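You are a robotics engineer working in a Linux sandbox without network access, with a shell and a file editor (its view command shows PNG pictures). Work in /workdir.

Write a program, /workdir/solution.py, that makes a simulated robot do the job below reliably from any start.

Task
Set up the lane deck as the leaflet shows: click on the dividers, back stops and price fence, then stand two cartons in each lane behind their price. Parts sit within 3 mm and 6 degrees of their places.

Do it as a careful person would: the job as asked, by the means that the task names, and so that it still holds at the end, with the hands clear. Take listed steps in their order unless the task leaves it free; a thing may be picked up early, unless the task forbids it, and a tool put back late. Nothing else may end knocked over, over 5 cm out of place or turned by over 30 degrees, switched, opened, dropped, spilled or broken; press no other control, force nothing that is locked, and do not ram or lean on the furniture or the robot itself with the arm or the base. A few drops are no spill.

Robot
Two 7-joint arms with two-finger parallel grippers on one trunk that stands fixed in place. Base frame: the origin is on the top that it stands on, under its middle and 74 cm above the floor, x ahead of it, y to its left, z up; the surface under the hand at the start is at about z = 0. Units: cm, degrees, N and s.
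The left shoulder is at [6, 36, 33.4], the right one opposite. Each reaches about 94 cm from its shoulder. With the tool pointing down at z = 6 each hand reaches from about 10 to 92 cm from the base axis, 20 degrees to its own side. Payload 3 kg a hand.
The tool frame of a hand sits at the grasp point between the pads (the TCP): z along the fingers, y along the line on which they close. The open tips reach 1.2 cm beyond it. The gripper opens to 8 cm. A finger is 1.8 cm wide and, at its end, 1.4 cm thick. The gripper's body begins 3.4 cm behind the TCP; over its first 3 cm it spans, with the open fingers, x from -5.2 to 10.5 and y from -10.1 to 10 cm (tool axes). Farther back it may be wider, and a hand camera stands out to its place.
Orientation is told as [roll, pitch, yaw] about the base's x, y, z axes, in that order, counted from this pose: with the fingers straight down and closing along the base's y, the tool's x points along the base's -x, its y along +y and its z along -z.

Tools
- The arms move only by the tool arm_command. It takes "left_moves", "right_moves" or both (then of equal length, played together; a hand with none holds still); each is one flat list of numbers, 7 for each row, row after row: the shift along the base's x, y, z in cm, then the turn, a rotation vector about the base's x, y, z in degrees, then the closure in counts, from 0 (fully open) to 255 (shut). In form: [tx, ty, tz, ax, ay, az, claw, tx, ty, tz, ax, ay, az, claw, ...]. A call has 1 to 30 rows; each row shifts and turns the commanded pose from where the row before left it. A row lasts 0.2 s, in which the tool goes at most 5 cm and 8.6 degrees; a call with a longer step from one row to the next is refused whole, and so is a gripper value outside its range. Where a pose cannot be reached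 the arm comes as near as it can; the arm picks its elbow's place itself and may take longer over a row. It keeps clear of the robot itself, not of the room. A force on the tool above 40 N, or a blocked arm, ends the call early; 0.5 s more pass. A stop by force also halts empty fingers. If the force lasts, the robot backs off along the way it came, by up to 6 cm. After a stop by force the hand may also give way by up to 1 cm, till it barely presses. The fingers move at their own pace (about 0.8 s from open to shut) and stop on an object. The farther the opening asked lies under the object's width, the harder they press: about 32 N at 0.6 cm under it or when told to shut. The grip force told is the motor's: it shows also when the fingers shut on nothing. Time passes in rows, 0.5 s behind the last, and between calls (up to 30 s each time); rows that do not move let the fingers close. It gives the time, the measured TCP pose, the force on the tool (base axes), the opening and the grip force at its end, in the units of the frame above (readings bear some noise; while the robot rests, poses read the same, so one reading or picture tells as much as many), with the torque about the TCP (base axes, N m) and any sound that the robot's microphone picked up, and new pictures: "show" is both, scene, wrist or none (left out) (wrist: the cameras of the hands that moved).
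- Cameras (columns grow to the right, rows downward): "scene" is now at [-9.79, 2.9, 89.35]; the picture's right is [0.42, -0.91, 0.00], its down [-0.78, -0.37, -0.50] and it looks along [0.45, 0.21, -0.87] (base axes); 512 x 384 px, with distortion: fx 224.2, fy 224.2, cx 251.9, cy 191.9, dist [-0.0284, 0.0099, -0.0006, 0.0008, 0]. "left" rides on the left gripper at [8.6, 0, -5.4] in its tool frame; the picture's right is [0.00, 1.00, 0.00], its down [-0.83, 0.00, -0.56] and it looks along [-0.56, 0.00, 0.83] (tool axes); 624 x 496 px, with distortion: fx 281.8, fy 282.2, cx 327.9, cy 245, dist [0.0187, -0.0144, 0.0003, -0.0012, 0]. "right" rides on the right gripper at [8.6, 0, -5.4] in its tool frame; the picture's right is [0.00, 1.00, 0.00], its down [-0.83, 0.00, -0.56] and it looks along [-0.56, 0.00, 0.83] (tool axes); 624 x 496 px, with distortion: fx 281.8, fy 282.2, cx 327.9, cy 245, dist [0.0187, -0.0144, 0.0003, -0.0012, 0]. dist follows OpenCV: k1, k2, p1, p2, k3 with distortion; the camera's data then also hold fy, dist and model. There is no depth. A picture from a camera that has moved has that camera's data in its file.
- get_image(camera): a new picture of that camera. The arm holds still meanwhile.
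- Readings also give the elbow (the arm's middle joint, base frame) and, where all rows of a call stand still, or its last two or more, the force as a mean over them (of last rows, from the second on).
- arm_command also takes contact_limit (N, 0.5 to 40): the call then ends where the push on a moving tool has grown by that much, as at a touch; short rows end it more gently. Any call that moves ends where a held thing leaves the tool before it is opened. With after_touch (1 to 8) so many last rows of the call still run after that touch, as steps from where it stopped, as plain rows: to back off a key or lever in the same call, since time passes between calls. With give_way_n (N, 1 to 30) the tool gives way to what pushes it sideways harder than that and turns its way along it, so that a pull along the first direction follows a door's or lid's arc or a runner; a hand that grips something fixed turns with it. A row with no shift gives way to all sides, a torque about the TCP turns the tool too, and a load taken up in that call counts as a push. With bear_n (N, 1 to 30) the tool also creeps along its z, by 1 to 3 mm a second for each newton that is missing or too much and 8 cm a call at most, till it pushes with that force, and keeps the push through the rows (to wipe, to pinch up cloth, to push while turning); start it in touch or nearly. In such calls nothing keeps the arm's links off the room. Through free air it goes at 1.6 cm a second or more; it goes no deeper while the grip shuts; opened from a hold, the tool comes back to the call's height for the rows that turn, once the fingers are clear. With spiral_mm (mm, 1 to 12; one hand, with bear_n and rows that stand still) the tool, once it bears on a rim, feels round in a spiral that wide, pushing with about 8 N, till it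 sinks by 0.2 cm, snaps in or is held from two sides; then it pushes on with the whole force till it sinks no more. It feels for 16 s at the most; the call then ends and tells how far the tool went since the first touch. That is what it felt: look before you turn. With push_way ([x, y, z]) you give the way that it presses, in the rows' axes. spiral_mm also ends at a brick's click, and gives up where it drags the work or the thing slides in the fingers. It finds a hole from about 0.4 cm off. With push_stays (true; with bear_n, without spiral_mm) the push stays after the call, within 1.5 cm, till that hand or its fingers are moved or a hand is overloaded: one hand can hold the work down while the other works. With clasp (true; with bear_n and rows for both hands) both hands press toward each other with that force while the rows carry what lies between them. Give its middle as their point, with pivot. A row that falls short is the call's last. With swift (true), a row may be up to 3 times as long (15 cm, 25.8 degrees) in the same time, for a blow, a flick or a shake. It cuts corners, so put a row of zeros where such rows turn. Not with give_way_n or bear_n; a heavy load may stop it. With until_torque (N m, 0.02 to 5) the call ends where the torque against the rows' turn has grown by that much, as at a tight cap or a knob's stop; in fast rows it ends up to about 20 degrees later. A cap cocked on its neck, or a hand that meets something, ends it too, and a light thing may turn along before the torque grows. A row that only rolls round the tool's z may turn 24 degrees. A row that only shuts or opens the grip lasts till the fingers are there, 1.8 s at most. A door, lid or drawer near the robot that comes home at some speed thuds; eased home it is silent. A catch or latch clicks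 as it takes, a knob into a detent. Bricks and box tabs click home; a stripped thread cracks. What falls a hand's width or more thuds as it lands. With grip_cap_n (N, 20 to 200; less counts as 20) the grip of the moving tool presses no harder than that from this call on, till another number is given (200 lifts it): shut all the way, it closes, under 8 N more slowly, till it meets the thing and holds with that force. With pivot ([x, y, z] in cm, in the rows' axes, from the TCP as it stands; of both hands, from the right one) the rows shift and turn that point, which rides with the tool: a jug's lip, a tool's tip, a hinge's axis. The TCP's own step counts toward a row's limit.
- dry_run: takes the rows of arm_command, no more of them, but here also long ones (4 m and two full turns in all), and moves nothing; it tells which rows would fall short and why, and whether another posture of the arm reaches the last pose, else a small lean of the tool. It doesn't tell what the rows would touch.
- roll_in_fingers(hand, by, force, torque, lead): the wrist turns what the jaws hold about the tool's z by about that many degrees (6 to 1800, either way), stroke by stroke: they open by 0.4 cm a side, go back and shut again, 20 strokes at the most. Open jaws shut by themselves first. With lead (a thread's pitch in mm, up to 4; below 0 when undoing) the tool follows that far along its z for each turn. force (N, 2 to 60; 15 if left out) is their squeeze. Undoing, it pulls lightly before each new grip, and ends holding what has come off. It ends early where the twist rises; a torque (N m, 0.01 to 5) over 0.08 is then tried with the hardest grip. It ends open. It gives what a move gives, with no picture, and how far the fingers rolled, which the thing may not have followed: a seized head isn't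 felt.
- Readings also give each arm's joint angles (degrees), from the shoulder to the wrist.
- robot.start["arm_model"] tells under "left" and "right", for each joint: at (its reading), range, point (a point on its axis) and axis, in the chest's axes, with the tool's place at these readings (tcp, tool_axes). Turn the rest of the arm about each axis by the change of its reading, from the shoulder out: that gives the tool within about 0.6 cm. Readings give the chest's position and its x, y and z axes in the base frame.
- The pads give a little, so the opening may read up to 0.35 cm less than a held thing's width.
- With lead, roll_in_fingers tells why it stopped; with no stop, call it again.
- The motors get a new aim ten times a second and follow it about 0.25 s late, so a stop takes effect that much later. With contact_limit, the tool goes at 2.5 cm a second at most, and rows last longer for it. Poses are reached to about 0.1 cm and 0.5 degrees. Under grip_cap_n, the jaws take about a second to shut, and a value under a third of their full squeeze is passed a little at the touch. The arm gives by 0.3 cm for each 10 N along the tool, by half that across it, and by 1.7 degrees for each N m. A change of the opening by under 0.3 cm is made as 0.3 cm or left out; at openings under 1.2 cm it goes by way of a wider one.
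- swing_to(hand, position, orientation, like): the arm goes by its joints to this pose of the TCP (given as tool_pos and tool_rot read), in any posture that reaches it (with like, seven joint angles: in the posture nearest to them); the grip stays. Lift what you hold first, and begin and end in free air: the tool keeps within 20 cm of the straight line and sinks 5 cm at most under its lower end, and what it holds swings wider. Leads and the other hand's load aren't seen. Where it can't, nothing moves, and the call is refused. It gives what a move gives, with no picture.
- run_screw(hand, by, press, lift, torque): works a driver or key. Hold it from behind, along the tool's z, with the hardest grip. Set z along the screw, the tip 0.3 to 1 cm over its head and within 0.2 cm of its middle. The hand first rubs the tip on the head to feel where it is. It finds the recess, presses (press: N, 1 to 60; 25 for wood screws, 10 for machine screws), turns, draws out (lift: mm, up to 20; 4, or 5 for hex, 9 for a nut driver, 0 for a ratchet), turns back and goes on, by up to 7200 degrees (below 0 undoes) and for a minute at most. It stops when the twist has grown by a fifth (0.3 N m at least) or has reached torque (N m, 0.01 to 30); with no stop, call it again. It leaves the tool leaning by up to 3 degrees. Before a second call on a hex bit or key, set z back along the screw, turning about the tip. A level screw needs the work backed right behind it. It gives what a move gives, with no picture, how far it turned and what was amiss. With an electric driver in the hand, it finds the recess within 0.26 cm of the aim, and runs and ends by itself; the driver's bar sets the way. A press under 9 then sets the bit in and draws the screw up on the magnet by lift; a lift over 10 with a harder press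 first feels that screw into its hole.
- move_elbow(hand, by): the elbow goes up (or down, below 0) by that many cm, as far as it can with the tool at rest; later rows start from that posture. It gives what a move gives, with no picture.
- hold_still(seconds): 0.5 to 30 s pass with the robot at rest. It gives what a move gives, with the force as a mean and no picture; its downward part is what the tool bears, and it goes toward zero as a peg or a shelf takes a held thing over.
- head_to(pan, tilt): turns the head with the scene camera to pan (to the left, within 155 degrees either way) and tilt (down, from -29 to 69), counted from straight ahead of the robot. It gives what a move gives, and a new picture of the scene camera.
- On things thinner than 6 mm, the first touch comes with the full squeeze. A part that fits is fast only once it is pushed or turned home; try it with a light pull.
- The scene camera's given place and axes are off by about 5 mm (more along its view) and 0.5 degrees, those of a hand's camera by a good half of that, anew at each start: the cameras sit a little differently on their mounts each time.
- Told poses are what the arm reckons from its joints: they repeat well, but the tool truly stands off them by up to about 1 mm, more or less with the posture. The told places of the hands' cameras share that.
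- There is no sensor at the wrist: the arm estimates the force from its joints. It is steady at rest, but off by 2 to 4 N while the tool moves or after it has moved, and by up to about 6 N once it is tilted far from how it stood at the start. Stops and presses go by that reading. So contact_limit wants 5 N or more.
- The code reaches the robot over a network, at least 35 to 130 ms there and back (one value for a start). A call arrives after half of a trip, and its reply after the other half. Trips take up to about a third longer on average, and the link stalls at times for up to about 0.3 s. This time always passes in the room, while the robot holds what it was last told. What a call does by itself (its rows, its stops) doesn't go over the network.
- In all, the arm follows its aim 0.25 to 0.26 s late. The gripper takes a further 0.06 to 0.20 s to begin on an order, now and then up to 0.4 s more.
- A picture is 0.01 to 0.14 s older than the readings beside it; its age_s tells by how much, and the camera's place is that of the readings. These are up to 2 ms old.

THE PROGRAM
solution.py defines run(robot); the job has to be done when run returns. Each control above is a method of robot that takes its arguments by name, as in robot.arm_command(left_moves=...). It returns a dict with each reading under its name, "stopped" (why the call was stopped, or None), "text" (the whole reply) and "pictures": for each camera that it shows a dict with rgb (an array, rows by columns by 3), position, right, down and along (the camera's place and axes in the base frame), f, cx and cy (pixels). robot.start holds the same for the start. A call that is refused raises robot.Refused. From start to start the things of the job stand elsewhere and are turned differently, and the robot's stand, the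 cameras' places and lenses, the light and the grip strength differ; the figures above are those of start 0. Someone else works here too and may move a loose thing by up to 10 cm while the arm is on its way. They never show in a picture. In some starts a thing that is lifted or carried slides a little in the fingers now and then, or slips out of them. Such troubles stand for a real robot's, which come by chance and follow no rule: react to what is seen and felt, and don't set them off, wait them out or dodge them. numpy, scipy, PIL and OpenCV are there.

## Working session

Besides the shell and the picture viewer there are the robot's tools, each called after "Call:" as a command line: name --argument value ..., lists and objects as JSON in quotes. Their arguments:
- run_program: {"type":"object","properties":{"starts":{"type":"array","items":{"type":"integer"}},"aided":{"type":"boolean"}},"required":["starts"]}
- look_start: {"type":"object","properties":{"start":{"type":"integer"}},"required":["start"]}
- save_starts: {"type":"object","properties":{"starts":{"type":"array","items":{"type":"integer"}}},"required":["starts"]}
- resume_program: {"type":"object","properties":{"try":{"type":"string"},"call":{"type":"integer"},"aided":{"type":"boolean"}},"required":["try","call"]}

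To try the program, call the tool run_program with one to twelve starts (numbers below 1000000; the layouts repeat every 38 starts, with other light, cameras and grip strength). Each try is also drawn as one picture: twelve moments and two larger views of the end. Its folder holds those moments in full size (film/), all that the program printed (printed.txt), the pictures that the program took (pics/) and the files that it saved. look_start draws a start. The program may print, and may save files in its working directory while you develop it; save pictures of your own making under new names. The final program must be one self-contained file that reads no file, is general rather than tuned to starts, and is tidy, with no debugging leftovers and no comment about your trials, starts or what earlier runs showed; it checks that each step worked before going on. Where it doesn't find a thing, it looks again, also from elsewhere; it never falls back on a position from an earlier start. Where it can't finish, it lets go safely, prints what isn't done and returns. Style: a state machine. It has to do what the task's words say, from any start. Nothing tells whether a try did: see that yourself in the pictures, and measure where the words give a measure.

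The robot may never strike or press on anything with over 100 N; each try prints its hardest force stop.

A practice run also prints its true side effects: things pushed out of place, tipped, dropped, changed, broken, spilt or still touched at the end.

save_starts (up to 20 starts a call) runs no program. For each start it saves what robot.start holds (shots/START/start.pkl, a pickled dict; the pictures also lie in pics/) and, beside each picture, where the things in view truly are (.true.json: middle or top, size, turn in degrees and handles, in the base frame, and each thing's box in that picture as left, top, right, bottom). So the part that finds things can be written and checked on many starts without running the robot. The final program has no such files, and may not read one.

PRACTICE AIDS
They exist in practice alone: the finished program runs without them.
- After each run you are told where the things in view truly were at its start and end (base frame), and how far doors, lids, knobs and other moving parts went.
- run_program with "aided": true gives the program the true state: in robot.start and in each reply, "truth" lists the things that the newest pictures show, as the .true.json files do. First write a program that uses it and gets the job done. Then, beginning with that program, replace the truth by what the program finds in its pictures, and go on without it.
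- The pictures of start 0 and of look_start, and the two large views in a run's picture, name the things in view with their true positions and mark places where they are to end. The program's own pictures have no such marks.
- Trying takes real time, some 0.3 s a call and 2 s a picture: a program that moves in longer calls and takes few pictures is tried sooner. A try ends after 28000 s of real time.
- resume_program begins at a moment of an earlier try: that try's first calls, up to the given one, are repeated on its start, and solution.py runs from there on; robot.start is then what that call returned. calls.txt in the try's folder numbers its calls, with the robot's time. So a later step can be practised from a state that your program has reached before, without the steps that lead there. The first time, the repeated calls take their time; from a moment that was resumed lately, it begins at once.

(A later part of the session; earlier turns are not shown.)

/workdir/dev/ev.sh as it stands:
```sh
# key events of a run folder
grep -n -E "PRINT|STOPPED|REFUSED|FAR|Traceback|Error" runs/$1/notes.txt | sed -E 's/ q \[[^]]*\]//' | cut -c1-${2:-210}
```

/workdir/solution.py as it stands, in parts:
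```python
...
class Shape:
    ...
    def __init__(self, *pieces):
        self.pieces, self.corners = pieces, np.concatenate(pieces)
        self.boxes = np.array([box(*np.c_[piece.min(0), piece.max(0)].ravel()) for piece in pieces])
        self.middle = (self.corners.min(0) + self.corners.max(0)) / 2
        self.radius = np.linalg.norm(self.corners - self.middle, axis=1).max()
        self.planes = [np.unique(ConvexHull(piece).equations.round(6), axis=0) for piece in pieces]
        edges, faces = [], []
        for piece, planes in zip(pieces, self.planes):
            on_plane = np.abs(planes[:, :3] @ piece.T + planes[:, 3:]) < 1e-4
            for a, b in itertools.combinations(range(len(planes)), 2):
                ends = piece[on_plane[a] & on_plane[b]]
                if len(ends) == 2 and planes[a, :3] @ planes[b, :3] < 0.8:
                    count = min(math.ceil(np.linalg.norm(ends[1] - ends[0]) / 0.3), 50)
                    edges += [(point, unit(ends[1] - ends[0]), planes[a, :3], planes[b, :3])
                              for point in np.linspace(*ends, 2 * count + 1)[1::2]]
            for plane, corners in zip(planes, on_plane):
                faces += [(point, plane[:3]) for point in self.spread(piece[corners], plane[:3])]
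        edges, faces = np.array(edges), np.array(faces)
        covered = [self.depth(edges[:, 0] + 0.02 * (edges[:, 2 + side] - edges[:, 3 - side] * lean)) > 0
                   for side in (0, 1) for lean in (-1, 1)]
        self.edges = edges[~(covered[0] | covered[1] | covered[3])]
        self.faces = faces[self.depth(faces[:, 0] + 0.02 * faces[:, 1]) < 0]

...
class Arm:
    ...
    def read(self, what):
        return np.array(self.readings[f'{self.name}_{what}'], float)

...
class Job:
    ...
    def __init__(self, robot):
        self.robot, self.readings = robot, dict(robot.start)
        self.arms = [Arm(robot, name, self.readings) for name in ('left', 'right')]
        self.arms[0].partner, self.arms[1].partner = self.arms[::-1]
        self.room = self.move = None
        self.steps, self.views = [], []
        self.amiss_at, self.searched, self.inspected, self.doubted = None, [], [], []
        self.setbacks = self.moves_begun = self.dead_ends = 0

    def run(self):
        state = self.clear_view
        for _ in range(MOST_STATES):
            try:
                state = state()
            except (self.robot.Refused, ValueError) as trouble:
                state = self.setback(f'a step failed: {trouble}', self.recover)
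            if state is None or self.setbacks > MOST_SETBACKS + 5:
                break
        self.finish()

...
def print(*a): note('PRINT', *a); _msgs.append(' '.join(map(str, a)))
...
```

Call:
run_program --starts '[108,109,110,111,112,113]' --aided false

```text
start 108: the program ran to its end; ended at 783 s after 458 calls; force stops 0; side effects: none; picture: runs/045_start108/film.png
truly, at the start (base frame, cm): rose soap carton middle [42.2, -31.4, 4.3], turned -104.0 degrees; rose soap carton middle [42.0, -39.4, 4.3], turned -80.0 degrees; air freshener carton middle [19.7, -25.0, 3.9], turned -113.0 degrees; air freshener carton middle [25.9, -34.1, 3.9], turned -86.0 degrees; flush block carton middle [55.3, -28.3, 3.5], turned 4.0 degrees; flush block carton middle [49.9, -39.5, 3.5], turned 75.0 degrees; moth ball carton middle [32.0, -29.9, 3.7], turned -109.0 degrees; moth ball carton middle [34.7, -40.2, 3.7], turned -55.0 degrees; lane divider middle [37.0, 38.4, 2.0], turned -69.0 degrees; lane divider middle [31.8, 31.7, 2.0], turned -101.0 degrees; lane divider middle [33.1, 26.0, 2.0], turned -85.0 degrees; lane divider middle [31.8, 22.4, 2.0], turned -90.0 degrees; lane divider middle [42.8, 17.6, 2.0], turned -86.0 degrees; back stop middle [43.1, 31.5, 2.8], turned -80.0 degrees; back stop middle [45.3, 25.2, 2.8], turned -91.0 degrees; back stop middle [55.6, 29.7, 2.8], turned -81.0 degrees
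truly, at the end (base frame, cm): rose soap carton middle [31.3, 7.5, 5.7], turned -90.0 degrees; rose soap carton middle [28.2, 7.5, 5.7], turned -89.0 degrees; air freshener carton middle [28.2, -0.2, 5.3], turned 90.0 degrees; air freshener carton middle [31.9, -0.2, 5.3], turned -90.0 degrees; flush block carton middle [28.4, -7.9, 4.9], turned 90.0 degrees; flush block carton middle [32.4, -7.9, 4.9], turned 90.0 degrees; moth ball carton middle [31.5, -15.6, 5.1], turned -90.0 degrees; moth ball carton middle [28.5, -15.6, 5.1], turned -90.0 degrees; lane divider middle [33.4, 11.4, 3.4], turned -90.0 degrees; lane divider middle [33.4, -11.7, 3.4], turned -90.0 degrees; lane divider middle [33.4, 3.7, 3.4], turned -90.0 degrees; lane divider middle [33.4, -4.0, 3.4], turned -90.0 degrees; lane divider middle [33.4, -19.4, 3.4], turned -90.0 degrees; back stop middle [35.9, -7.9, 4.2], turned -90.0 degrees; back stop middle [34.7, -15.6, 4.2], turned -90.0 degrees; back stop middle [34.3, 7.5, 4.2], turned -90.0 degrees
the lane deck is set up cpu 158

start 109: the program ran to its end; ended at 735 s after 457 calls; force stops 0; side effects: none; picture: runs/045_start109/film.png
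truly, at the start (base frame, cm): rose soap carton middle [46.2, -6.1, 4.3], turned -73.0 degrees; rose soap carton middle [39.7, -24.9, 4.3], turned -117.0 degrees; air freshener carton middle [19.5, -17.1, 3.9], turned -117.0 degrees; air freshener carton middle [25.9, -24.3, 3.9], turned -88.0 degrees; flush block carton middle [39.5, -16.8, 3.5], turned -92.0 degrees; flush block carton middle [50.5, -15.3, 3.5], turned -91.0 degrees; moth ball carton middle [33.8, -12.8, 3.7], turned -85.0 degrees; moth ball carton middle [32.1, -22.8, 3.7], turned -104.0 degrees; lane divider middle [24.3, 53.6, 2.0], turned -95.0 degrees; lane divider middle [32.8, 47.5, 2.0], turned -78.0 degrees; lane divider middle [26.5, 41.9, 2.0], turned -87.0 degrees; lane divider middle [26.1, 37.7, 2.0], turned -94.0 degrees; lane divider middle [27.8, 33.0, 2.0], turned -87.0 degrees; back stop middle [42.4, 44.9, 2.8], turned -75.0 degrees; back stop middle [43.9, 38.7, 2.8], turned -98.0 degrees; back stop middle [52.1, 46.7, 2.8], turned -71.0 degrees
truly, at the end (base frame, cm): rose soap carton middle [31.3, 22.6, 5.7], turned -90.0 degrees; rose soap carton middle [28.2, 22.6, 5.7], turned -90.0 degrees; air freshener carton middle [31.9, 14.9, 5.3], turned -90.0 degrees; air freshener carton middle [28.4, 14.8, 5.3], turned -90.0 degrees; flush block carton middle [28.6, 7.2, 4.9], turned -90.0 degrees; flush block carton middle [32.5, 7.2, 4.9], turned -90.0 degrees; moth ball carton middle [31.6, -0.5, 5.1], turned -90.0 degrees; moth ball carton middle [28.1, -0.6, 5.1], turned -90.0 degrees; lane divider middle [33.4, 11.0, 3.4], turned -90.0 degrees; lane divider middle [33.4, -4.4, 3.4], turned -90.0 degrees; lane divider middle [33.4, 18.7, 3.4], turned -90.0 degrees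; lane divider middle [33.4, 26.4, 3.4], turned -90.0 degrees; lane divider middle [33.4, 3.3, 3.4], turned -90.0 degrees; back stop middle [35.9, 7.2, 4.2], turned -90.0 degrees; back stop middle [34.7, -0.5, 4.2], turned -90.0 degrees; back stop middle [35.1, 14.9, 4.2], turned -90.0 degrees
the lane deck is set up cpu 147

start 110: the program ran to its end; ended at 816 s after 503 calls; force stops 0; side effects: none; picture: runs/045_start110/film.png
truly, at the start (base frame, cm): rose soap carton middle [43.0, -22.6, 4.3], turned -91.0 degrees; rose soap carton middle [41.3, -37.0, 4.3], turned 70.0 degrees; air freshener carton middle [18.8, -26.1, 3.9], turned -124.0 degrees; air freshener carton middle [26.1, -34.8, 3.9], turned -76.0 degrees; flush block carton middle [58.4, -21.7, 3.5], turned -109.0 degrees; flush block carton middle [50.9, -23.5, 3.5], turned -87.0 degrees; moth ball carton middle [36.6, -21.6, 3.7], turned -96.0 degrees; moth ball carton middle [34.4, -29.4, 3.7], turned -95.0 degrees; lane divider middle [34.6, 45.1, 2.0], turned -86.0 degrees; lane divider middle [31.3, 40.8, 2.0], turned -88.0 degrees; lane divider middle [30.8, 31.6, 2.0], turned -82.0 degrees; lane divider middle [34.2, 26.6, 2.0], turned -89.0 degrees; lane divider middle [19.3, 20.7, 2.0], turned -80.0 degrees; back stop middle [43.4, 37.2, 2.8], turned -70.0 degrees; back stop middle [45.1, 29.9, 2.8], turned -93.0 degrees; back stop middle [49.0, 42.2, 2.8], turned -89.0 degrees
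truly, at the end (base frame, cm): rose soap carton middle [31.4, 12.5, 5.7], turned -90.0 degrees; rose soap carton middle [28.2, 12.6, 5.7], turned 90.0 degrees; air freshener carton middle [28.4, 4.8, 5.3], turned -90.0 degrees; air freshener carton middle [31.9, 4.8, 5.3], turned -89.0 degrees; flush block carton middle [28.6, -2.8, 4.9], turned 90.0 degrees; flush block carton middle [32.5, -2.8, 4.9], turned -90.0 degrees; moth ball carton middle [28.3, -10.6, 5.1], turned -90.0 degrees; moth ball carton middle [31.6, -10.5, 5.1], turned -89.0 degrees; lane divider middle [33.4, 1.0, 3.4], turned -90.0 degrees; lane divider middle [33.4, 8.7, 3.4], turned -90.0 degrees; lane divider middle [33.4, -6.7, 3.4], turned -90.0 degrees; lane divider middle [33.4, -14.4, 3.4], turned -90.0 degrees; lane divider middle [33.4, 16.4, 3.4], turned -90.0 degrees; back stop middle [34.7, -10.5, 4.2], turned -90.0 degrees; price fence middle [25.8, 1.0, 3.1], turned -90.0 degrees; zero tile middle [29.0, -99.0, 3.7], turned -90.0 degrees
the lane deck is set up cpu 156

start 111: the program ran to its end; ended at 813 s after 477 calls; force stops 0; side effects: none; picture: runs/045_start111/film.png
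truly, at the start (base frame, cm): rose soap carton middle [41.5, -4.5, 4.3], turned -108.0 degrees; rose soap carton middle [42.9, -15.2, 4.3], turned -101.0 degrees; air freshener carton middle [18.3, -4.0, 3.9], turned -70.0 degrees; air freshener carton middle [25.4, -5.3, 3.9], turned -79.0 degrees; flush block carton middle [51.4, -0.8, 3.5], turned -104.0 degrees; flush block carton middle [53.6, -13.1, 3.5], turned -110.0 degrees; moth ball carton middle [31.8, -6.8, 3.7], turned -89.0 degrees; moth ball carton middle [33.0, -18.4, 3.7], turned -118.0 degrees; lane divider middle [18.2, 61.2, 2.0], turned -52.0 degrees; lane divider middle [31.3, 58.6, 2.0], turned -115.0 degrees; lane divider middle [22.7, 51.6, 2.0], turned -85.0 degrees; lane divider middle [29.4, 47.5, 2.0], turned -92.0 degrees; lane divider middle [27.6, 43.4, 2.0], turned -98.0 degrees; back stop middle [45.6, 59.3, 2.8], turned -107.0 degrees; back stop middle [38.5, 44.2, 2.8], turned -88.0 degrees; back stop middle [57.7, 44.7, 2.8], turned -89.0 degrees
truly, at the end (base frame, cm): rose soap carton middle [31.3, 32.8, 5.7], turned -91.0 degrees; rose soap carton middle [28.2, 32.6, 5.7], turned -90.0 degrees; air freshener carton middle [28.4, 24.9, 5.3], turned -90.0 degrees; air freshener carton middle [31.9, 25.0, 5.3], turned -90.0 degrees; flush block carton middle [32.6, 17.2, 4.9], turned -90.0 degrees; flush block carton middle [28.6, 17.2, 4.9], turned -90.0 degrees; moth ball carton middle [31.6, 9.5, 5.1], turned -90.0 degrees; moth ball carton middle [28.2, 9.4, 5.1], turned -89.0 degrees; lane divider middle [33.4, 13.3, 3.4], turned -90.0 degrees; lane divider middle [33.4, 5.6, 3.4], turned -90.0 degrees; lane divider middle [33.4, 36.4, 3.4], turned -90.0 degrees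; lane divider middle [33.4, 21.0, 3.4], turned -90.0 degrees; lane divider middle [33.4, 28.7, 3.4], turned -90.0 degrees; back stop middle [34.3, 32.6, 4.2], turned -90.0 degrees; back stop middle [35.9, 17.2, 4.2], turned -90.0 degrees; back stop middle [34.7, 9.5, 4.2], turned -90.0 degrees
flush block carton: it slipped from the fingers | the front moth ball carton is off its place | the lane deck is set up cpu 146

start 112: the program ran to its end; ended at 770 s after 452 calls; force stops 0; side effects: none; picture: runs/045_start112/film.png
truly, at the start (base frame, cm): rose soap carton middle [43.3, -15.4, 4.3], turned -86.0 degrees; rose soap carton middle [44.0, -28.3, 4.3], turned -88.0 degrees; air freshener carton middle [23.0, -15.2, 3.9], turned -68.0 degrees; air freshener carton middle [16.0, -21.6, 3.9], turned -107.0 degrees; flush block carton middle [53.2, -15.9, 3.5], turned -90.0 degrees; flush block carton middle [59.8, -20.7, 3.5], turned -58.0 degrees; moth ball carton middle [34.2, -13.9, 3.7], turned -37.0 degrees; moth ball carton middle [32.7, -28.2, 3.7], turned -119.0 degrees; lane divider middle [27.9, 54.1, 2.0], turned -104.0 degrees; lane divider middle [33.2, 43.5, 2.0], turned -74.0 degrees; lane divider middle [26.0, 37.2, 2.0], turned -85.0 degrees; lane divider middle [32.6, 33.1, 2.0], turned -92.0 degrees; back stop middle [44.7, 50.9, 2.8], turned -102.0 degrees; back stop middle [42.9, 41.7, 2.8], turned -94.0 degrees; back stop middle [50.9, 48.0, 2.8], turned -73.0 degrees; back stop middle [48.3, 38.7, 2.8], turned -68.0 degrees
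truly, at the end (base frame, cm): rose soap carton middle [31.2, 22.7, 5.7], turned -90.0 degrees; rose soap carton middle [28.2, 22.7, 5.7], turned -90.0 degrees; air freshener carton middle [31.8, 14.9, 5.3], turned -90.0 degrees; air freshener carton middle [28.5, 14.9, 5.3], turned 90.0 degrees; flush block carton middle [32.5, 7.1, 4.9], turned -90.0 degrees; flush block carton middle [28.6, 7.3, 4.9], turned -90.0 degrees; moth ball carton middle [31.6, -0.5, 5.1], turned -90.0 degrees; moth ball carton middle [28.4, -0.4, 5.1], turned -90.0 degrees; lane divider middle [33.4, 11.0, 3.4], turned -90.0 degrees; lane divider middle [33.4, 26.4, 3.4], turned -90.0 degrees; lane divider middle [33.4, 3.3, 3.4], turned -90.0 degrees; lane divider middle [33.4, 18.7, 3.4], turned -90.0 degrees; lane divider middle [33.4, -4.4, 3.4], turned -90.0 degrees; back stop middle [34.3, 22.6, 4.2], turned -90.0 degrees; back stop middle [35.1, 14.9, 4.2], turned -89.0 degrees; price fence middle [25.8, 11.0, 3.1], turned -90.0 degrees
the lane deck is set up cpu 141

start 113: the program ran to its end; ended at 753 s after 463 calls; force stops 0; side effects: none; picture: runs/045_start113/film.png
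truly, at the start (base frame, cm): rose soap carton middle [43.4, -22.1, 4.3], turned -104.0 degrees; rose soap carton middle [43.9, -31.8, 4.3], turned -69.0 degrees; air freshener carton middle [17.2, -14.0, 3.9], turned -96.0 degrees; air freshener carton middle [21.7, -32.9, 3.9], turned -70.0 degrees; flush block carton middle [50.4, -23.5, 3.5], turned -95.0 degrees; flush block carton middle [59.3, -33.7, 3.5], turned -54.0 degrees; moth ball carton middle [34.2, -26.9, 3.7], turned -13.0 degrees; moth ball carton middle [32.2, -36.1, 3.7], turned -104.0 degrees; lane divider middle [39.9, 43.3, 2.0], turned -103.0 degrees; lane divider middle [28.4, 37.4, 2.0], turned -95.0 degrees; lane divider middle [28.5, 32.7, 2.0], turned -85.0 degrees; lane divider middle [24.6, 26.1, 2.0], turned -90.0 degrees; lane divider middle [30.3, 21.7, 2.0], turned -93.0 degrees; back stop middle [55.9, 31.3, 2.8], turned -52.0 degrees; back stop middle [41.4, 29.9, 2.8], turned -66.0 degrees; back stop middle [61.4, 29.7, 2.8], turned -89.0 degrees
truly, at the end (base frame, cm): rose soap carton middle [31.3, 12.6, 5.7], turned -90.0 degrees; rose soap carton middle [28.2, 12.6, 5.7], turned -90.0 degrees; air freshener carton middle [31.8, 4.9, 5.3], turned -91.0 degrees; air freshener carton middle [28.5, 4.9, 5.3], turned -90.0 degrees; flush block carton middle [32.5, -2.9, 4.9], turned -89.0 degrees; flush block carton middle [28.7, -2.8, 4.9], turned -90.0 degrees; moth ball carton middle [31.5, -10.6, 5.1], turned -90.0 degrees; moth ball carton middle [28.2, -10.6, 5.1], turned -91.0 degrees; lane divider middle [33.4, -6.7, 3.4], turned -90.0 degrees; lane divider middle [33.4, 16.4, 3.4], turned -90.0 degrees; lane divider middle [33.4, 8.7, 3.4], turned -90.0 degrees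; lane divider middle [33.4, 1.0, 3.4], turned -90.0 degrees; lane divider middle [33.4, -14.4, 3.4], turned -90.0 degrees; back stop middle [35.1, 4.8, 4.2], turned -90.0 degrees; back stop middle [34.7, -10.5, 4.2], turned -90.0 degrees; back stop middle [34.3, 12.5, 4.2], turned -90.0 degrees
the lane deck is set up cpu 162
```

```bash
cd /workdir && ls runs/045_start108 runs/045_start108/film; cat dev/evs.sh; sh dev/evs.sh 045 | cut -c1-220 | head -60; cat shots/0/pics/000_scene.true.json 2>/dev/null | head -c 1500
```

```text
runs/045_start108:
calls.txt
film
film.png
log.pkl
notes.txt
pics
printed.txt
solution.py
states.pkl

runs/045_start108/film:
00_0s.png
01_23s.png
02_51s.png
03_112s.png
04_149s.png
05_198s.png
06_246s.png
07_314s.png
08_389s.png
09_522s.png
10_649s.png
11_783s.png
for d in runs/$1_*; do echo == $d; sh dev/ev.sh $(basename $d) ${2:-200} | grep -v "changed by as\|TRUTH a[a-z]* back stop\|force on the tool ch\|TRUTH aim"; done
== runs/045_start108
77:  #80 arm_c left rows=3 t=133.5 [33.31, -19.41, 4.53] [0.1, 0.2, -179.9] F [-0.7, -0.2, 0.6] w 0.25 g 34.9 0.0 e 53.49 HEARD snap STOPPED stopped in row 3 (left hand): it sank and bears again, or i
714:PRINT the lane deck is set up
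== runs/045_start109
711:PRINT the lane deck is set up
== runs/045_start110
746:PRINT the lane deck is set up
== runs/045_start111
562:  #364 arm_c right rows=25 t=625.3 [53.65, -13.02, 13.9] [0.4, 0.0, 160.2] F [1.5, 1.3, 2.0] w 0.19 g 0.0 0.0 e 61.0 STOPPED stopped in row 5 (right hand): the held thing left the tool; the comman
567:PRINT flush block carton: it slipped from the fingers
708:PRINT the front moth ball carton is off its place
762:PRINT the lane deck is set up
== runs/045_start112
376:  #262 arm_c left rows=3 t=424.4 [25.13, 7.65, 4.28] [0.0, -1.4, -90.2] F [0.5, -0.4, 1.3] w 0.27 g 30.2 0.1 e 62.59 HEARD snap STOPPED stopped in row 3 (left hand): it sank and bears again, or is
696:PRINT the lane deck is set up
== runs/045_start113
74:  #80 arm_c left rows=3 t=122.7 [33.44, -14.39, 4.55] [-0.4, 14.7, -0.1] F [1.1, 0.1, -0.3] w 0.23 g 43.8 0.0 e 54.78 HEARD snap STOPPED stopped in row 3 (left hand): it sank and bears again, or is
328:  #239 arm_c left rows=3 t=392.9 [33.2, 12.57, 6.49] [0.4, -0.1, -89.5] F [-1.4, 2.0, -0.8] w 0.32 g 44.2 0.0 e 63.59 HEARD snap STOPPED stopped in row 3 (left hand): it sank and bears again, or i
705:PRINT the lane deck is set up
{"time_s": 0.0, "things": [{"name": "rose soap carton", "centre": [41.0, -5.6, 4.3], "size": [5.5, 2.8, 8.5], "yaw": -78.0, "tilt": 0, "foot_top_z": [0.0, 8.5], "box": [313, 198, 332, 214]}, {"name": "rose soap carton", "centre": [31.3, -19.8, 4.3], "size": [5.5, 2.8, 8.5], "yaw": -89.0, "tilt": 0, "foot_top_z": [0.0, 8.5], "box": [338, 231, 362, 249]}, {"name": "air freshener carton", "centre": [28.4, -6.6, 3.9], "size": [5.5, 3.2, 7.8], "yaw": -98.0, "tilt": 0, "foot_top_z": [0.0, 7.8], "box": [305, 223, 326, 243]}, {"name": "air freshener carton", "centre": [21.5, -3.4, 3.9], "size": [5.5, 3.2, 7.8],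 "yaw": -84.0, "tilt": 0, "foot_top_z": [0.0, 7.8], "box": [293, 236, 312, 254]}, {"name": "flush block carton", "centre": [50.9, -6.1, 3.5], "size": [5.5, 3.6, 7.0], "yaw": -66.0, "tilt": 0, "foot_top_z": [0.0, 7.0], "box": [320, 182, 338, 197]}, {"name": "flush block carton", "centre": [58.2, -13.3, 3.5], "size": [5.5, 3.6, 7.0], "yaw": -104.0, "tilt": 0, "foot_top_z": [0.0, 7.0], "box": [338, 174, 359, 193]}, {"name": "moth ball carton", "centre": [35.6, -3.6, 3.7], "size": [5.5, 3.0, 7.4], "yaw": -92.0, "tilt": 0, "foot_top_z": [0.0, 7.4], "box": [304, 207, 323, 224]}, {"name": "moth ball carton", "centre": [35.3, -11.4, 3.7], "size": [5.5, 3.0, 7.4], "yaw": -81.0, "tilt": 0, "foot_top_z": [0.0, 7.4], "box": [322, 215, 342, 232]}, {"name": "lane divider", "centre": [21.9, 63.4, 2.0], "size": [1.6, 12.4, 4.0], "yaw": -77.0, "tilt": 0, "foot_top_z": [0.0, 4.0]}, {"name": "lan
```

```bash
cd /workdir && grep -n "def along_lane" -A32 src/c_sight.py; grep -n "def deck_offset" -A22 src/c_sight.py; grep -n "AIM\|PLAN.*carton\|at place\|off its" runs/045_start108/notes.txt | grep -i carton | cut -c1-200 | tail -40
```

```text
311:def along_lane(thing, views, others):
312-    """The carton where the views show it, at or a little before or behind its pose, or None."""
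313-    fits = [refine(Thing(thing.kind, thing.frame @ shift(ahead)), views, others, stages=COARSE[1:] + FINE)
314-            for ahead in (0, 0.45, -0.45)]
315-    scores = [agreement(fit, views, others)[0] + 0.3 * edges_met(fit, views, others) for fit in fits]
316-    return fits[np.argmax(scores)] if max(scores) > 0.5 else None
317-
318-
319-def render(view, things):
320-    """For each pixel, the depth at which it meets one of the things, and the colours that it may then have."""
321-    depth, expected = np.full(view.free.shape, 999, np.float32), np.zeros((*view.free.shape, 8), np.float32)
322-    for thing in things:
323-        outline = np.zeros_like(depth)
324-        view.fill(outline, moved(thing.frame, thing.kind.shape.corners), 1)
325-        rows, columns = np.nonzero(outline)
326-        hits = thing.kind.shape.hit(thing.frame, view.eye, view.rays(np.c_[columns, rows]))
327-        nearer = hits < depth[rows, columns]
328-        depth[rows[nearer], columns[nearer]], expected[rows[nearer], columns[nearer]] = hits[nearer], thing.kind.shows
329-    expected[..., GROUND] = 1
330-    return cv2.erode(depth, np.ones((3, 3))), cv2.dilate(expected, np.ones((5, 5)))
331-
332-
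333-class Volume:
334-    """For each cell over a piece of the table, its colours in the views: new ones, and those of what is behind."""
335-
336-    CELL, HEIGHT = 0.4, 12
337-
338-    def __init__(self, views, deck, low, high, known):
339-        self.frame = deck @ shift(*low, self.CELL / 2)
340-        counts = np.int32(np.r_[np.subtract(high, low), self.HEIGHT] / self.CELL)
341-        self.new, self.behind = np.zeros((2, *counts, 8), np.uint16)
342-        for view in views:
343-            depth, expected = render(view, known)
543:def deck_offset(view, fixed, others):
544-    """The small move that brings the deck and the parts clicked on it to where this view shows them."""
545-    spread = np.array([0.15, 0.15, 0.05, 0.1, 0.1, 0.2])
546-    return align(fixed, [view], others, spread, shift(*view.eye), ((0.25, True), *FINE))
547-
548-
549-def in_hand(thing, views, others, tool, tool_at_lift):
550-    """The held thing where the views show it, or None; it may have sunk between the pads, or swung."""
551-    downs = [unit(tool[:3, :3] @ (-one[2, :3] * (1, 0, 1) + 0.01 * Z)) for one in (tool_at_lift, tool)]
552-    basis = pose(tool[:3, 3], np.array([np.cross(tool[:3, 1], downs[1]), tool[:3, 1], downs[1]]).T)
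553-    lever = max(abs(np.cross(thing.middle - tool[:3, 3], down) @ tool[:3, 1]) for down in downs)
554-
555-    def guess(slide, swing=0):
556-        return Thing(thing.kind, shift(*slide) @ basis @ spin(y=swing) @ inverse(basis) @ thing.frame)
557-
558-    def fitted(start, sink, swing, stages):
559-        seen = refine(start, views, others, np.array([0.15, 0.1, sink, 0.2, swing, 0.3]), basis, stages)
560-        distance, angle = apart(inverse(thing.frame) @ basis, inverse(seen.frame) @ basis)
561-        shown = min(1, agreement(seen, views, others)[1] / 0.25)
562-        return shown * likeness(seen, views, others) - 0.12 * min(1, distance / 0.6) - 0.15 * min(1, angle / 8), seen
563-
564-    slides = [sunk * down for down in downs[int(downs[0] @ downs[1] > 0.95):] for sunk in (0.4, 0.8, 1.2, 1.6)]
565-    fits = [fitted(guess(slide), 0.1 if slide.any() else 0.03, 0.2, stages)
424:  PLAN Move right flush block carton [ 49.78 -39.57   3.5 ] -> rear flush block carton [32.44 -7.97  1.4 ] grip [0.  0.  5.7] 5.5 z [ 0.  0. -1.] cost 3.1 cpu 3.8
444:  AIM flush block carton slide [ 0.02  0.18 -0.07 -0.05  0.07  0.02] deck [ 0.04 -0.12  0.   -0.08 -0.01  0.08]
459:  PLAN Move left moth ball carton [ 31.9  -29.94   3.7 ] -> rear moth ball carton [ 31.54 -15.67   1.4 ] grip [0.  0.  7.5] 5.5 z [ 0.  0. -1.] cost 3.9 cpu 1.9
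478:  AIM moth ball carton slide [ 0.01 -0.02 -0.01  0.03  0.01  0.  ] deck [-0.04  0.06 -0.03 -0.01  0.06  0.07]
488:  PLAN Move left air freshener carton [ 25.86 -34.21   3.9 ] -> rear air freshener carton [31.84 -0.27  1.4 ] grip [0.  0.  7.9] 5.5 z [-0.5   0.   -0.87] cost 6.1 cpu 2.6
505:  AIM air freshener carton slide [ 0.01  0.08 -0.06 -0.01  0.07 -0.01] deck [-0.06  0.01 -0.01 -0.06  0.06  0.02]
514:  PLAN Move left rose soap carton [ 42.12 -31.4    4.25] -> rear rose soap carton [31.24  7.43  1.4 ] grip [0.  0.  7.2] 2.8 z [ 0.  0. -1.] cost 4.7 cpu 3.2
530:  AIM rose soap carton slide [ 0.   -0.02 -0.01 -0.02 -0.05 -0.09] deck [-0.03  0.04 -0.04  0.09  0.02  0.13]
546:   agree update rose soap carton [31.24  7.43  5.65] 0.85 2.45 at place
549:   agree update air freshener carton [31.84 -0.27  5.3 ] 0.71 2.93 at place
551:   agree update flush block carton [32.44 -7.97  4.9 ] 0.86 2.90 at place
553:   agree update moth ball carton [ 31.54 -15.67   5.1 ] 0.73 2.72 at place
569:  PLAN Move right flush block carton [ 55.15 -28.51   3.5 ] -> front flush block carton [28.54 -7.97  1.4 ] grip [0.  0.  5.7] 5.5 z [ 0.  0. -1.] cost 5.2 cpu 1.9
584:  AIM flush block carton slide [-0.09  0.16 -0.05 -0.01 -0.    0.02] deck [-0.01 -0.12 -0.05 -0.09 -0.13  0.04]
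594:  PLAN Move right moth ball carton [ 34.63 -40.28   3.7 ] -> front moth ball carton [ 28.24 -15.67   1.4 ] grip [0.  0.  7.5] 5.5 z [-0.26  0.   -0.97] cost 6.1 cpu 0.5
608:  AIM moth ball carton slide [-0.06 -0.12 -0.03  0.04 -0.03 -0.  ] deck [ 0.02 -0.05  0.01 -0.04 -0.03  0.04]
637:  PLAN Move left air freshener carton [ 19.64 -25.18   3.9 ] -> front air freshener carton [28.34 -0.27  1.4 ] grip [0.  0.  7.9] 5.5 z [ 0.5   0.   -0.87] cost 12.7 cpu 9.4
651:  AIM air freshener carton slide [-0.04  0.08 -0.03 -0.08  0.01  0.01] deck [ 0.05  0.06 -0.06  0.02 -0.03  0.19]
663:  PLAN Move right rose soap carton [ 41.96 -39.48   4.25] -> front rose soap carton [28.14  7.43  1.4 ] grip [0.  0.  8.3] 5.5 z [ 0.  0. -1.] cost 5.2 cpu 1.6
676:  AIM rose soap carton slide [-0.06 -0.09  0.01  0.05 -0.05 -0.01] deck [ 0.02 -0.04 -0.02  0.08  0.05 -0.  ]
693:   agree update rose soap carton [31.19  7.32  5.65] 0.73 2.09 at place
694:   agree update rose soap carton [28.14  7.43  5.65] 0.65 2.41 at place
695:   agree update air freshener carton [28.34 -0.27  5.3 ] 0.64 2.94 at place
696:   agree update air freshener carton [31.84 -0.31  5.3 ] 0.59 2.53 at place
697:   agree update flush block carton [28.54 -7.97  4.9 ] 0.68 2.90 at place
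698:   agree update flush block carton [32.31 -8.01  4.9 ] 0.83 2.53 at place
699:   agree update moth ball carton [ 28.24 -15.67   5.1 ] 0.65 2.65 at place
700:   agree update moth ball carton [ 31.4 -15.6   5.1] 0.71 2.31 at place
```

```bash
cd /workdir && sh build.sh final && grep -n "#" solution.py | grep -v "^.*# ----" ; head -30 solution.py; python3 - <<'EOF'
import ast,re
src=open('/workdir/solution.py').read(); t=ast.parse(src)
names=set()
for n in ast.walk(t):
    if isinstance(n,(ast.FunctionDef,ast.ClassDef)): names.add(n.name)
    if isinstance(n,ast.Import): names|={(a.asname or a.name) for a in n.names}
    if isinstance(n,ast.ImportFrom): names|={(a.asname or a.name) for a in n.names}
for n in t.body:
    if isinstance(n,ast.Assign):
        for x in n.targets: names|={y.id for y in ast.walk(x) if isinstance(y,ast.Name)}
for n in ast.walk(t):
    if isinstance(n,ast.Attribute) and isinstance(n.ctx,ast.Store): names.add(n.attr)
print([n for n in names if len(re.findall(r'\b'+re.escape(n)+r'\b',src))<2])
loads={n.attr for n in ast.walk(t) if isinstance(n,ast.Attribute) and isinstance(n.ctx,ast.Load)}
print({n.attr for n in ast.walk(t) if isinstance(n,ast.Attribute) and isinstance(n.ctx,ast.Store)}-loads)
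for f in ast.walk(t):
    if isinstance(f,ast.FunctionDef):
        st={y.id for y in ast.walk(f) if isinstance(y,ast.Name) and isinstance(y.ctx,ast.Store)}|{a.arg for a in f.args.args}
        ld={y.id for y in ast.walk(f) if isinstance(y,ast.Name) and isinstance(y.ctx,ast.Load)}
        u=st-ld-{'_','self'}
        if u: print(f.name,u)
print(re.findall(r'open\(|truth|pickle|imwrite|start \d',src))
EOF
awk 'length>120' solution.py; cat build.sh
```

```text
2342 solution.py
353:# How each colour shows beside the table's: its share, and the means, spreads and correlations of its three tones.
381:# The stages of a fit: how far from an edge its match may lie, and whether plain edges count, not only colour classes.
416:    # Print on a carton counts as the colour round it. Blur widens strong colours by a pixel, and narrows dark ones.
931:    box(-2.1, 2.1, -10.4, 10.4, -10.3, -3.3),       # palm
932:    box(-5.4, 3.3, -2.0, 2.0, -10.3, -4.2),         # block beside the palm
933:    box(7.3, 11.5, -2.4, 2.4, -8.5, -4.4),          # camera
934:    box(2.0, 8.0, -1.2, 1.2, -10.3, -6.0),          # its stalk
935:    box(-5.5, 5.5, -5.5, 5.5, -29.0, -10.3)])       # flange and wrist
1141:            # What the arm stands off its aim is made up for in the next rows; small misses would only make it hunt.
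2188:            # A carton's edges are soft, so a small miss is as likely to lie in the picture as in the grip.
"""Sets up the lane deck: dividers, back stops and price fence, then the rear and the front cartons.

Lengths are in cm, angles in degrees and poses are 4 x 4 matrices. The deck's frame has its origin on
the table under the middle of the studs, x from the fence to the back stops and y to the left.
"""
import itertools
import math
import re

import cv2
import numpy as np
from scipy.optimize import least_squares
from scipy.spatial import ConvexHull
from scipy.spatial.transform import Rotation


# ---------------------------------------------------------------------------------------- geometry

X, Y, Z = np.eye(3)


def pose(position=(0, 0, 0), rotation=np.eye(3)):
    result = np.eye(4)
    result[:3, :3], result[:3, 3] = rotation, position
    return result


def shift(x=0.0, y=0.0, z=0.0):
    return pose((x, y, z))

[]
{'pieces'}
[]
cd /workdir; cat src/a_geometry.py src/b_deck.py src/c_shapes.py src/c_sight.py src/d_arm.py src/e_plan.py src/f_job.py > solution.py
if [ "$1" != final ]; then cat dev/hooks.py >> solution.py; fi
python3 -m py_compile solution.py && wc -l solution.py
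```

```bash
cd /workdir && cat > tmp/e22.py <<'EOF'
from dev.sub import *
sub(C,"self.pieces, self.corners = pieces, np.concatenate(pieces)","self.corners = np.concatenate(pieces)")
sub(J,"except (self.robot.Refused, ValueError) as trouble:","except self.troubles as trouble:",0)
sub(J,"        self.robot, self.readings = robot, dict(robot.start)\n","        self.robot, self.readings = robot, dict(robot.start)\n        self.troubles = robot.Refused, ValueError, LookupError, cv2.error\n")
EOF
grep -n "pieces" dev/*.py | head -3; python3 -m tmp.e22 && sh build.sh && mkdir -p bak/src_17 && cp src/*.py bak/src_17/ && grep -n "troubles" solution.py; grep -n "def run" -A22 dev/hooks.py | cut -c1-200
```

```text
2409 solution.py
1785:        self.troubles = robot.Refused, ValueError, LookupError, cv2.error
1798:            except self.troubles as trouble:
2333:        except self.troubles as trouble:
60:def run(robot):
61-    spy = _Spy(robot); job = Job(spy); spy.job = job; spy.state = ''
62-    try: job.run()
63-    except Exception: note(_tb.format_exc()); _msgs.append('CRASH ' + _tb.format_exc()[-120:])
64-    finally:
65-        _pk.dump(_pics, open('log.pkl', 'wb')); _pk.dump(_states, open('states.pkl', 'wb'))
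66-        _b.print(' | '.join(_msgs)[-400:], 'cpu %.0f' % _t.process_time())
```

Call:
run_program --starts '[114,115,116,117,118,119]' --aided false

```text
start 114: the program ran to its end; ended at 1371 s after 799 calls; force stops 0; side effects: none; picture: runs/046_start114/film.png
truly, at the start (base frame, cm): rose soap carton middle [41.0, -5.6, 4.3], turned -78.0 degrees; rose soap carton middle [31.3, -19.8, 4.3], turned -89.0 degrees; air freshener carton middle [28.4, -6.6, 3.9], turned -98.0 degrees; air freshener carton middle [21.5, -3.4, 3.9], turned -84.0 degrees; flush block carton middle [50.9, -6.1, 3.5], turned -66.0 degrees; flush block carton middle [58.2, -13.3, 3.5], turned -104.0 degrees; moth ball carton middle [35.6, -3.6, 3.7], turned -92.0 degrees; moth ball carton middle [35.3, -11.4, 3.7], turned -81.0 degrees; lane divider middle [21.9, 63.4, 2.0], turned -77.0 degrees; lane divider middle [26.0, 57.8, 2.0], turned -81.0 degrees; lane divider middle [28.5, 52.0, 2.0], turned -83.0 degrees; lane divider middle [30.7, 47.2, 2.0], turned -93.0 degrees; lane divider middle [25.3, 42.6, 2.0], turned -85.0 degrees; back stop middle [37.3, 57.6, 2.8], turned -73.0 degrees; back stop middle [43.5, 48.4, 1.3], turned 141.0 degrees; back stop middle [59.2, 56.8, 2.8], turned -73.0 degrees
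truly, at the end (base frame, cm): rose soap carton middle [31.3, 32.6, 5.7], turned -90.0 degrees; rose soap carton middle [28.4, 32.6, 5.7], turned -90.0 degrees; air freshener carton middle [28.4, 24.8, 5.3], turned -90.0 degrees; air freshener carton middle [31.9, 24.9, 5.3], turned -90.0 degrees; flush block carton middle [32.5, 17.2, 4.9], turned -90.0 degrees; flush block carton middle [28.5, 17.1, 4.9], turned -90.0 degrees; moth ball carton middle [28.3, 9.2, 5.1], turned -90.0 degrees; moth ball carton middle [31.7, 9.4, 5.1], turned -90.0 degrees; lane divider middle [33.4, 28.7, 3.4], turned -90.0 degrees; lane divider middle [33.4, 5.6, 3.4], turned -90.0 degrees; lane divider middle [33.4, 36.4, 3.4], turned -90.0 degrees; lane divider middle [33.4, 13.3, 3.4], turned -90.0 degrees; lane divider middle [33.4, 21.0, 3.4], turned -90.0 degrees; back stop middle [34.7, 9.5, 4.2], turned -90.0 degrees; back stop middle [34.3, 32.6, 4.2], turned -91.0 degrees; back stop middle [35.1, 24.9, 4.2], turned -90.0 degrees
divider: it slipped from the fingers | back stop: it slipped from the fingers | back stop: it had to be pushed into the open | back stop: it was laid down | back stop: it is not where it was seen | price fence: its way is barred | the front moth ball carton is off its place | the lane deck is set up cpu 274

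start 115: the program ran to its end; ended at 782 s after 473 calls; force stops 0; side effects: none; picture: runs/046_start115/film.png
truly, at the start (base frame, cm): rose soap carton middle [42.0, -27.7, 4.3], turned -7.0 degrees; rose soap carton middle [41.7, -37.0, 4.3], turned -8.0 degrees; air freshener carton middle [24.4, -26.4, 3.9], turned -98.0 degrees; air freshener carton middle [25.3, -34.3, 3.9], turned -117.0 degrees; flush block carton middle [56.1, -16.4, 3.5], turned -126.0 degrees; flush block carton middle [59.3, -32.3, 3.5], turned -86.0 degrees; moth ball carton middle [31.8, -22.7, 3.7], turned -87.0 degrees; moth ball carton middle [33.8, -35.2, 3.7], turned -85.0 degrees; lane divider middle [28.8, 43.4, 2.0], turned -83.0 degrees; lane divider middle [29.3, 36.6, 2.0], turned -87.0 degrees; lane divider middle [31.6, 30.8, 2.0], turned -92.0 degrees; lane divider middle [33.1, 26.5, 2.0], turned -94.0 degrees; lane divider middle [34.4, 22.4, 2.0], turned -91.0 degrees; back stop middle [41.2, 38.3, 2.8], turned -114.0 degrees; back stop middle [45.6, 16.8, 2.8], turned -97.0 degrees; back stop middle [44.5, 28.2, 2.8], turned -108.0 degrees
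truly, at the end (base frame, cm): rose soap carton middle [31.2, 12.5, 5.7], turned -89.0 degrees; rose soap carton middle [28.2, 12.5, 5.7], turned -90.0 degrees; air freshener carton middle [28.4, 4.9, 5.3], turned -90.0 degrees; air freshener carton middle [31.8, 4.8, 5.3], turned -90.0 degrees; flush block carton middle [28.6, -2.8, 4.9], turned 90.0 degrees; flush block carton middle [32.5, -2.8, 4.9], turned -90.0 degrees; moth ball carton middle [31.6, -10.6, 5.1], turned -90.0 degrees; moth ball carton middle [28.4, -10.5, 5.1], turned -90.0 degrees; lane divider middle [33.4, 16.4, 3.4], turned -90.0 degrees; lane divider middle [33.4, 8.7, 3.4], turned -90.0 degrees; lane divider middle [33.4, 1.0, 3.4], turned -90.0 degrees; lane divider middle [33.4, -6.7, 3.4], turned -90.0 degrees; lane divider middle [33.4, -14.4, 3.4], turned -90.0 degrees; back stop middle [35.1, 4.9, 4.2], turned -90.0 degrees; back stop middle [34.7, -10.5, 4.2], turned -90.0 degrees; back stop middle [35.9, -2.8, 4.2], turned -90.0 degrees
the lane deck is set up cpu 141

start 116: the program ran to its end; ended at 1069 s after 615 calls; force stops 0; side effects: none; picture: runs/046_start116/film.png
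truly, at the start (base frame, cm): rose soap carton middle [42.5, -28.1, 4.3], turned -101.0 degrees; rose soap carton middle [41.7, -39.0, 4.3], turned -74.0 degrees; air freshener carton middle [13.3, -18.4, 3.9], turned 135.0 degrees; air freshener carton middle [20.4, -27.4, 3.9], turned -86.0 degrees; flush block carton middle [49.4, -22.0, 3.5], turned -87.0 degrees; flush block carton middle [60.9, -35.9, 3.5], turned -69.0 degrees; moth ball carton middle [36.3, -27.9, 3.7], turned -79.0 degrees; moth ball carton middle [34.0, -36.2, 3.7], turned 143.0 degrees; lane divider middle [24.6, 39.1, 2.0], turned -97.0 degrees; lane divider middle [28.6, 33.2, 2.0], turned -73.0 degrees; lane divider middle [33.3, 27.3, 2.0], turned -87.0 degrees; lane divider middle [33.9, 21.7, 2.0], turned -92.0 degrees; lane divider middle [28.1, 16.9, 2.0], turned -93.0 degrees; back stop middle [55.9, 20.9, 2.8], turned -114.0 degrees; back stop middle [45.2, 22.0, 2.8], turned -90.0 degrees; back stop middle [48.1, 31.9, 2.8], turned -72.0 degrees
truly, at the end (base frame, cm): rose soap carton middle [31.4, 7.6, 5.7], turned -91.0 degrees; rose soap carton middle [28.2, 7.6, 5.7], turned -90.0 degrees; air freshener carton middle [28.4, -0.2, 5.3], turned 90.0 degrees; air freshener carton middle [31.9, -0.1, 5.3], turned -90.0 degrees; flush block carton middle [32.5, -7.9, 4.9], turned -90.0 degrees; flush block carton middle [28.7, -7.7, 4.9], turned -90.0 degrees; moth ball carton middle [31.7, -15.5, 5.1], turned -90.0 degrees; moth ball carton middle [28.2, -15.6, 5.1], turned 90.0 degrees; lane divider middle [33.4, 11.4, 3.4], turned -90.0 degrees; lane divider middle [33.4, 3.7, 3.4], turned -90.0 degrees; lane divider middle [33.4, -4.0, 3.4], turned -90.0 degrees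; lane divider middle [33.4, -11.7, 3.4], turned -90.0 degrees; lane divider middle [33.4, -19.4, 3.4], turned -90.0 degrees; back stop middle [35.9, -7.8, 4.2], turned -90.0 degrees; back stop middle [34.7, -15.6, 4.2], turned -90.0 degrees; back stop middle [35.1, -0.1, 4.2], turned -90.0 degrees
divider: it slipped from the fingers | back stop: it slipped from the fingers | back stop: it slipped from the fingers | back stop: it slipped from the fingers | the lane deck is set up cpu 232

start 117: the program ran to its end; ended at 875 s after 590 calls; force stops 0; side effects: none; picture: runs/046_start117/film.png
truly, at the start (base frame, cm): rose soap carton middle [43.5, -26.6, 4.3], turned -74.0 degrees; rose soap carton middle [40.8, -40.0, 4.3], turned -85.0 degrees; air freshener carton middle [16.3, -26.2, 3.9], turned -96.0 degrees; air freshener carton middle [26.6, -33.7, 3.9], turned -107.0 degrees; flush block carton middle [50.2, -31.5, 3.5], turned -87.0 degrees; flush block carton middle [56.4, -37.4, 3.5], turned -103.0 degrees; moth ball carton middle [34.0, -29.8, 3.7], turned -170.0 degrees; moth ball carton middle [34.5, -41.9, 3.7], turned 67.0 degrees; lane divider middle [39.8, 39.0, 2.0], turned -100.0 degrees; lane divider middle [30.7, 31.6, 2.0], turned -94.0 degrees; lane divider middle [28.4, 26.0, 2.0], turned -92.0 degrees; lane divider middle [32.3, 21.4, 2.0], turned -88.0 degrees; lane divider middle [24.2, 17.1, 2.0], turned -89.0 degrees; back stop middle [42.6, 31.5, 2.8], turned -109.0 degrees; back stop middle [44.1, 18.6, 2.8], turned -106.0 degrees; back stop middle [55.3, 22.1, 2.8], turned -69.0 degrees
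truly, at the end (base frame, cm): rose soap carton middle [31.4, 7.6, 5.7], turned -90.0 degrees; rose soap carton middle [28.3, 7.6, 5.7], turned -90.0 degrees; air freshener carton middle [28.5, -0.1, 5.3], turned 90.0 degrees; air freshener carton middle [32.0, -0.1, 5.3], turned -90.0 degrees; flush block carton middle [32.6, -7.8, 4.9], turned -90.0 degrees; flush block carton middle [28.7, -7.8, 4.9], turned 89.0 degrees; moth ball carton middle [28.4, -15.5, 5.1], turned -90.0 degrees; moth ball carton middle [31.7, -15.5, 5.1], turned 90.0 degrees; lane divider middle [33.4, -19.4, 3.4], turned -90.0 degrees; lane divider middle [33.4, 11.4, 3.4], turned -90.0 degrees; lane divider middle [33.4, -4.0, 3.4], turned -90.0 degrees; lane divider middle [33.4, -11.7, 3.4], turned -90.0 degrees; lane divider middle [33.4, 3.7, 3.4], turned -90.0 degrees; price fence middle [25.8, -4.0, 3.1], turned -90.0 degrees; zero tile middle [29.0, -104.0, 3.7], turned -90.0 degrees; sign column middle [27.5, -72.5, 3.5], turned 90.0 degrees
price fence: it had to be pushed into the open | the lane deck is set up cpu 203

start 118: the program ran to its end; ended at 723 s after 433 calls; force stops 0; side effects: none; picture: runs/046_start118/film.png
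truly, at the start (base frame, cm): rose soap carton middle [42.3, -30.4, 4.3], turned -85.0 degrees; rose soap carton middle [43.1, -41.2, 4.3], turned -125.0 degrees; air freshener carton middle [14.8, -19.8, 3.9], turned -108.0 degrees; air freshener carton middle [21.5, -33.3, 3.9], turned -58.0 degrees; flush block carton middle [47.5, -25.1, 3.5], turned -86.0 degrees; flush block carton middle [48.4, -33.1, 3.5], turned -80.0 degrees; moth ball carton middle [34.8, -31.4, 3.7], turned -103.0 degrees; moth ball carton middle [34.1, -42.1, 3.7], turned 26.0 degrees; lane divider middle [31.8, 39.7, 2.0], turned -91.0 degrees; lane divider middle [29.1, 32.3, 2.0], turned -88.0 degrees; lane divider middle [31.5, 28.6, 2.0], turned -92.0 degrees; lane divider middle [20.7, 24.2, 2.0], turned -99.0 degrees; lane divider middle [32.9, 19.5, 2.0], turned -87.0 degrees; back stop middle [55.1, 23.9, 2.8], turned -84.0 degrees; back stop middle [44.3, 24.3, 2.8], turned -128.0 degrees; back stop middle [58.9, 30.0, 2.8], turned -76.0 degrees
truly, at the end (base frame, cm): rose soap carton middle [31.2, 7.6, 5.7], turned -90.0 degrees; rose soap carton middle [28.2, 7.6, 5.7], turned -90.0 degrees; air freshener carton middle [32.0, 0.0, 5.3], turned -90.0 degrees; air freshener carton middle [28.4, -0.1, 5.3], turned 90.0 degrees; flush block carton middle [32.4, -7.9, 4.9], turned -90.0 degrees; flush block carton middle [28.7, -7.8, 4.9], turned -89.0 degrees; moth ball carton middle [31.6, -15.6, 5.1], turned -90.0 degrees; moth ball carton middle [28.3, -15.5, 5.1], turned 90.0 degrees; lane divider middle [33.4, -11.7, 3.4], turned -90.0 degrees; lane divider middle [33.4, 3.7, 3.4], turned -90.0 degrees; lane divider middle [33.4, -4.0, 3.4], turned -90.0 degrees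; lane divider middle [33.4, 11.4, 3.4], turned -90.0 degrees; lane divider middle [33.4, -19.4, 3.4], turned -90.0 degrees; back stop middle [34.3, 7.5, 4.2], turned -89.0 degrees; price fence middle [25.8, -4.0, 3.1], turned -90.0 degrees; zero tile middle [29.0, -104.0, 3.7], turned -90.0 degrees
the lane deck is set up cpu 143

start 119: the program ran to its end; ended at 742 s after 454 calls; force stops 0; side effects: none; picture: runs/046_start119/film.png
truly, at the start (base frame, cm): rose soap carton middle [42.5, -2.0, 4.3], turned -82.0 degrees; rose soap carton middle [44.0, -14.5, 4.3], turned -73.0 degrees; air freshener carton middle [19.3, 7.9, 3.9], turned -95.0 degrees; air freshener carton middle [21.1, -14.0, 3.9], turned -111.0 degrees; flush block carton middle [49.1, 4.6, 3.5], turned -56.0 degrees; flush block carton middle [54.1, -8.3, 3.5], turned -101.0 degrees; moth ball carton middle [32.4, -6.1, 3.7], turned -80.0 degrees; moth ball carton middle [35.5, -15.6, 3.7], turned -95.0 degrees; lane divider middle [22.6, 64.9, 2.0], turned -83.0 degrees; lane divider middle [29.8, 58.7, 2.0], turned -91.0 degrees; lane divider middle [32.0, 55.0, 2.0], turned -93.0 degrees; lane divider middle [32.0, 47.9, 2.0], turned -87.0 degrees; lane divider middle [26.5, 43.2, 2.0], turned -93.0 degrees; back stop middle [42.2, 60.6, 2.8], turned -97.0 degrees; back stop middle [45.6, 45.6, 2.8], turned -97.0 degrees; back stop middle [47.8, 58.6, 2.8], turned -123.0 degrees
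truly, at the end (base frame, cm): rose soap carton middle [31.2, 32.6, 5.7], turned -90.0 degrees; rose soap carton middle [28.2, 32.6, 5.7], turned -90.0 degrees; air freshener carton middle [31.9, 24.8, 5.3], turned -89.0 degrees; air freshener carton middle [28.4, 24.8, 5.3], turned -90.0 degrees; flush block carton middle [32.6, 17.1, 4.9], turned -90.0 degrees; flush block carton middle [28.5, 17.1, 4.9], turned -89.0 degrees; moth ball carton middle [31.6, 9.5, 5.1], turned -91.0 degrees; moth ball carton middle [28.3, 9.5, 5.1], turned -90.0 degrees; lane divider middle [33.4, 13.3, 3.4], turned -90.0 degrees; lane divider middle [33.4, 36.4, 3.4], turned -90.0 degrees; lane divider middle [33.4, 28.7, 3.4], turned -90.0 degrees; lane divider middle [33.4, 5.6, 3.4], turned -90.0 degrees; lane divider middle [33.4, 21.0, 3.4], turned -90.0 degrees; back stop middle [35.1, 24.9, 4.2], turned -90.0 degrees; back stop middle [34.7, 9.5, 4.2], turned -89.0 degrees; back stop middle [34.3, 32.6, 4.2], turned -90.0 degrees
the lane deck is set up cpu 135
```

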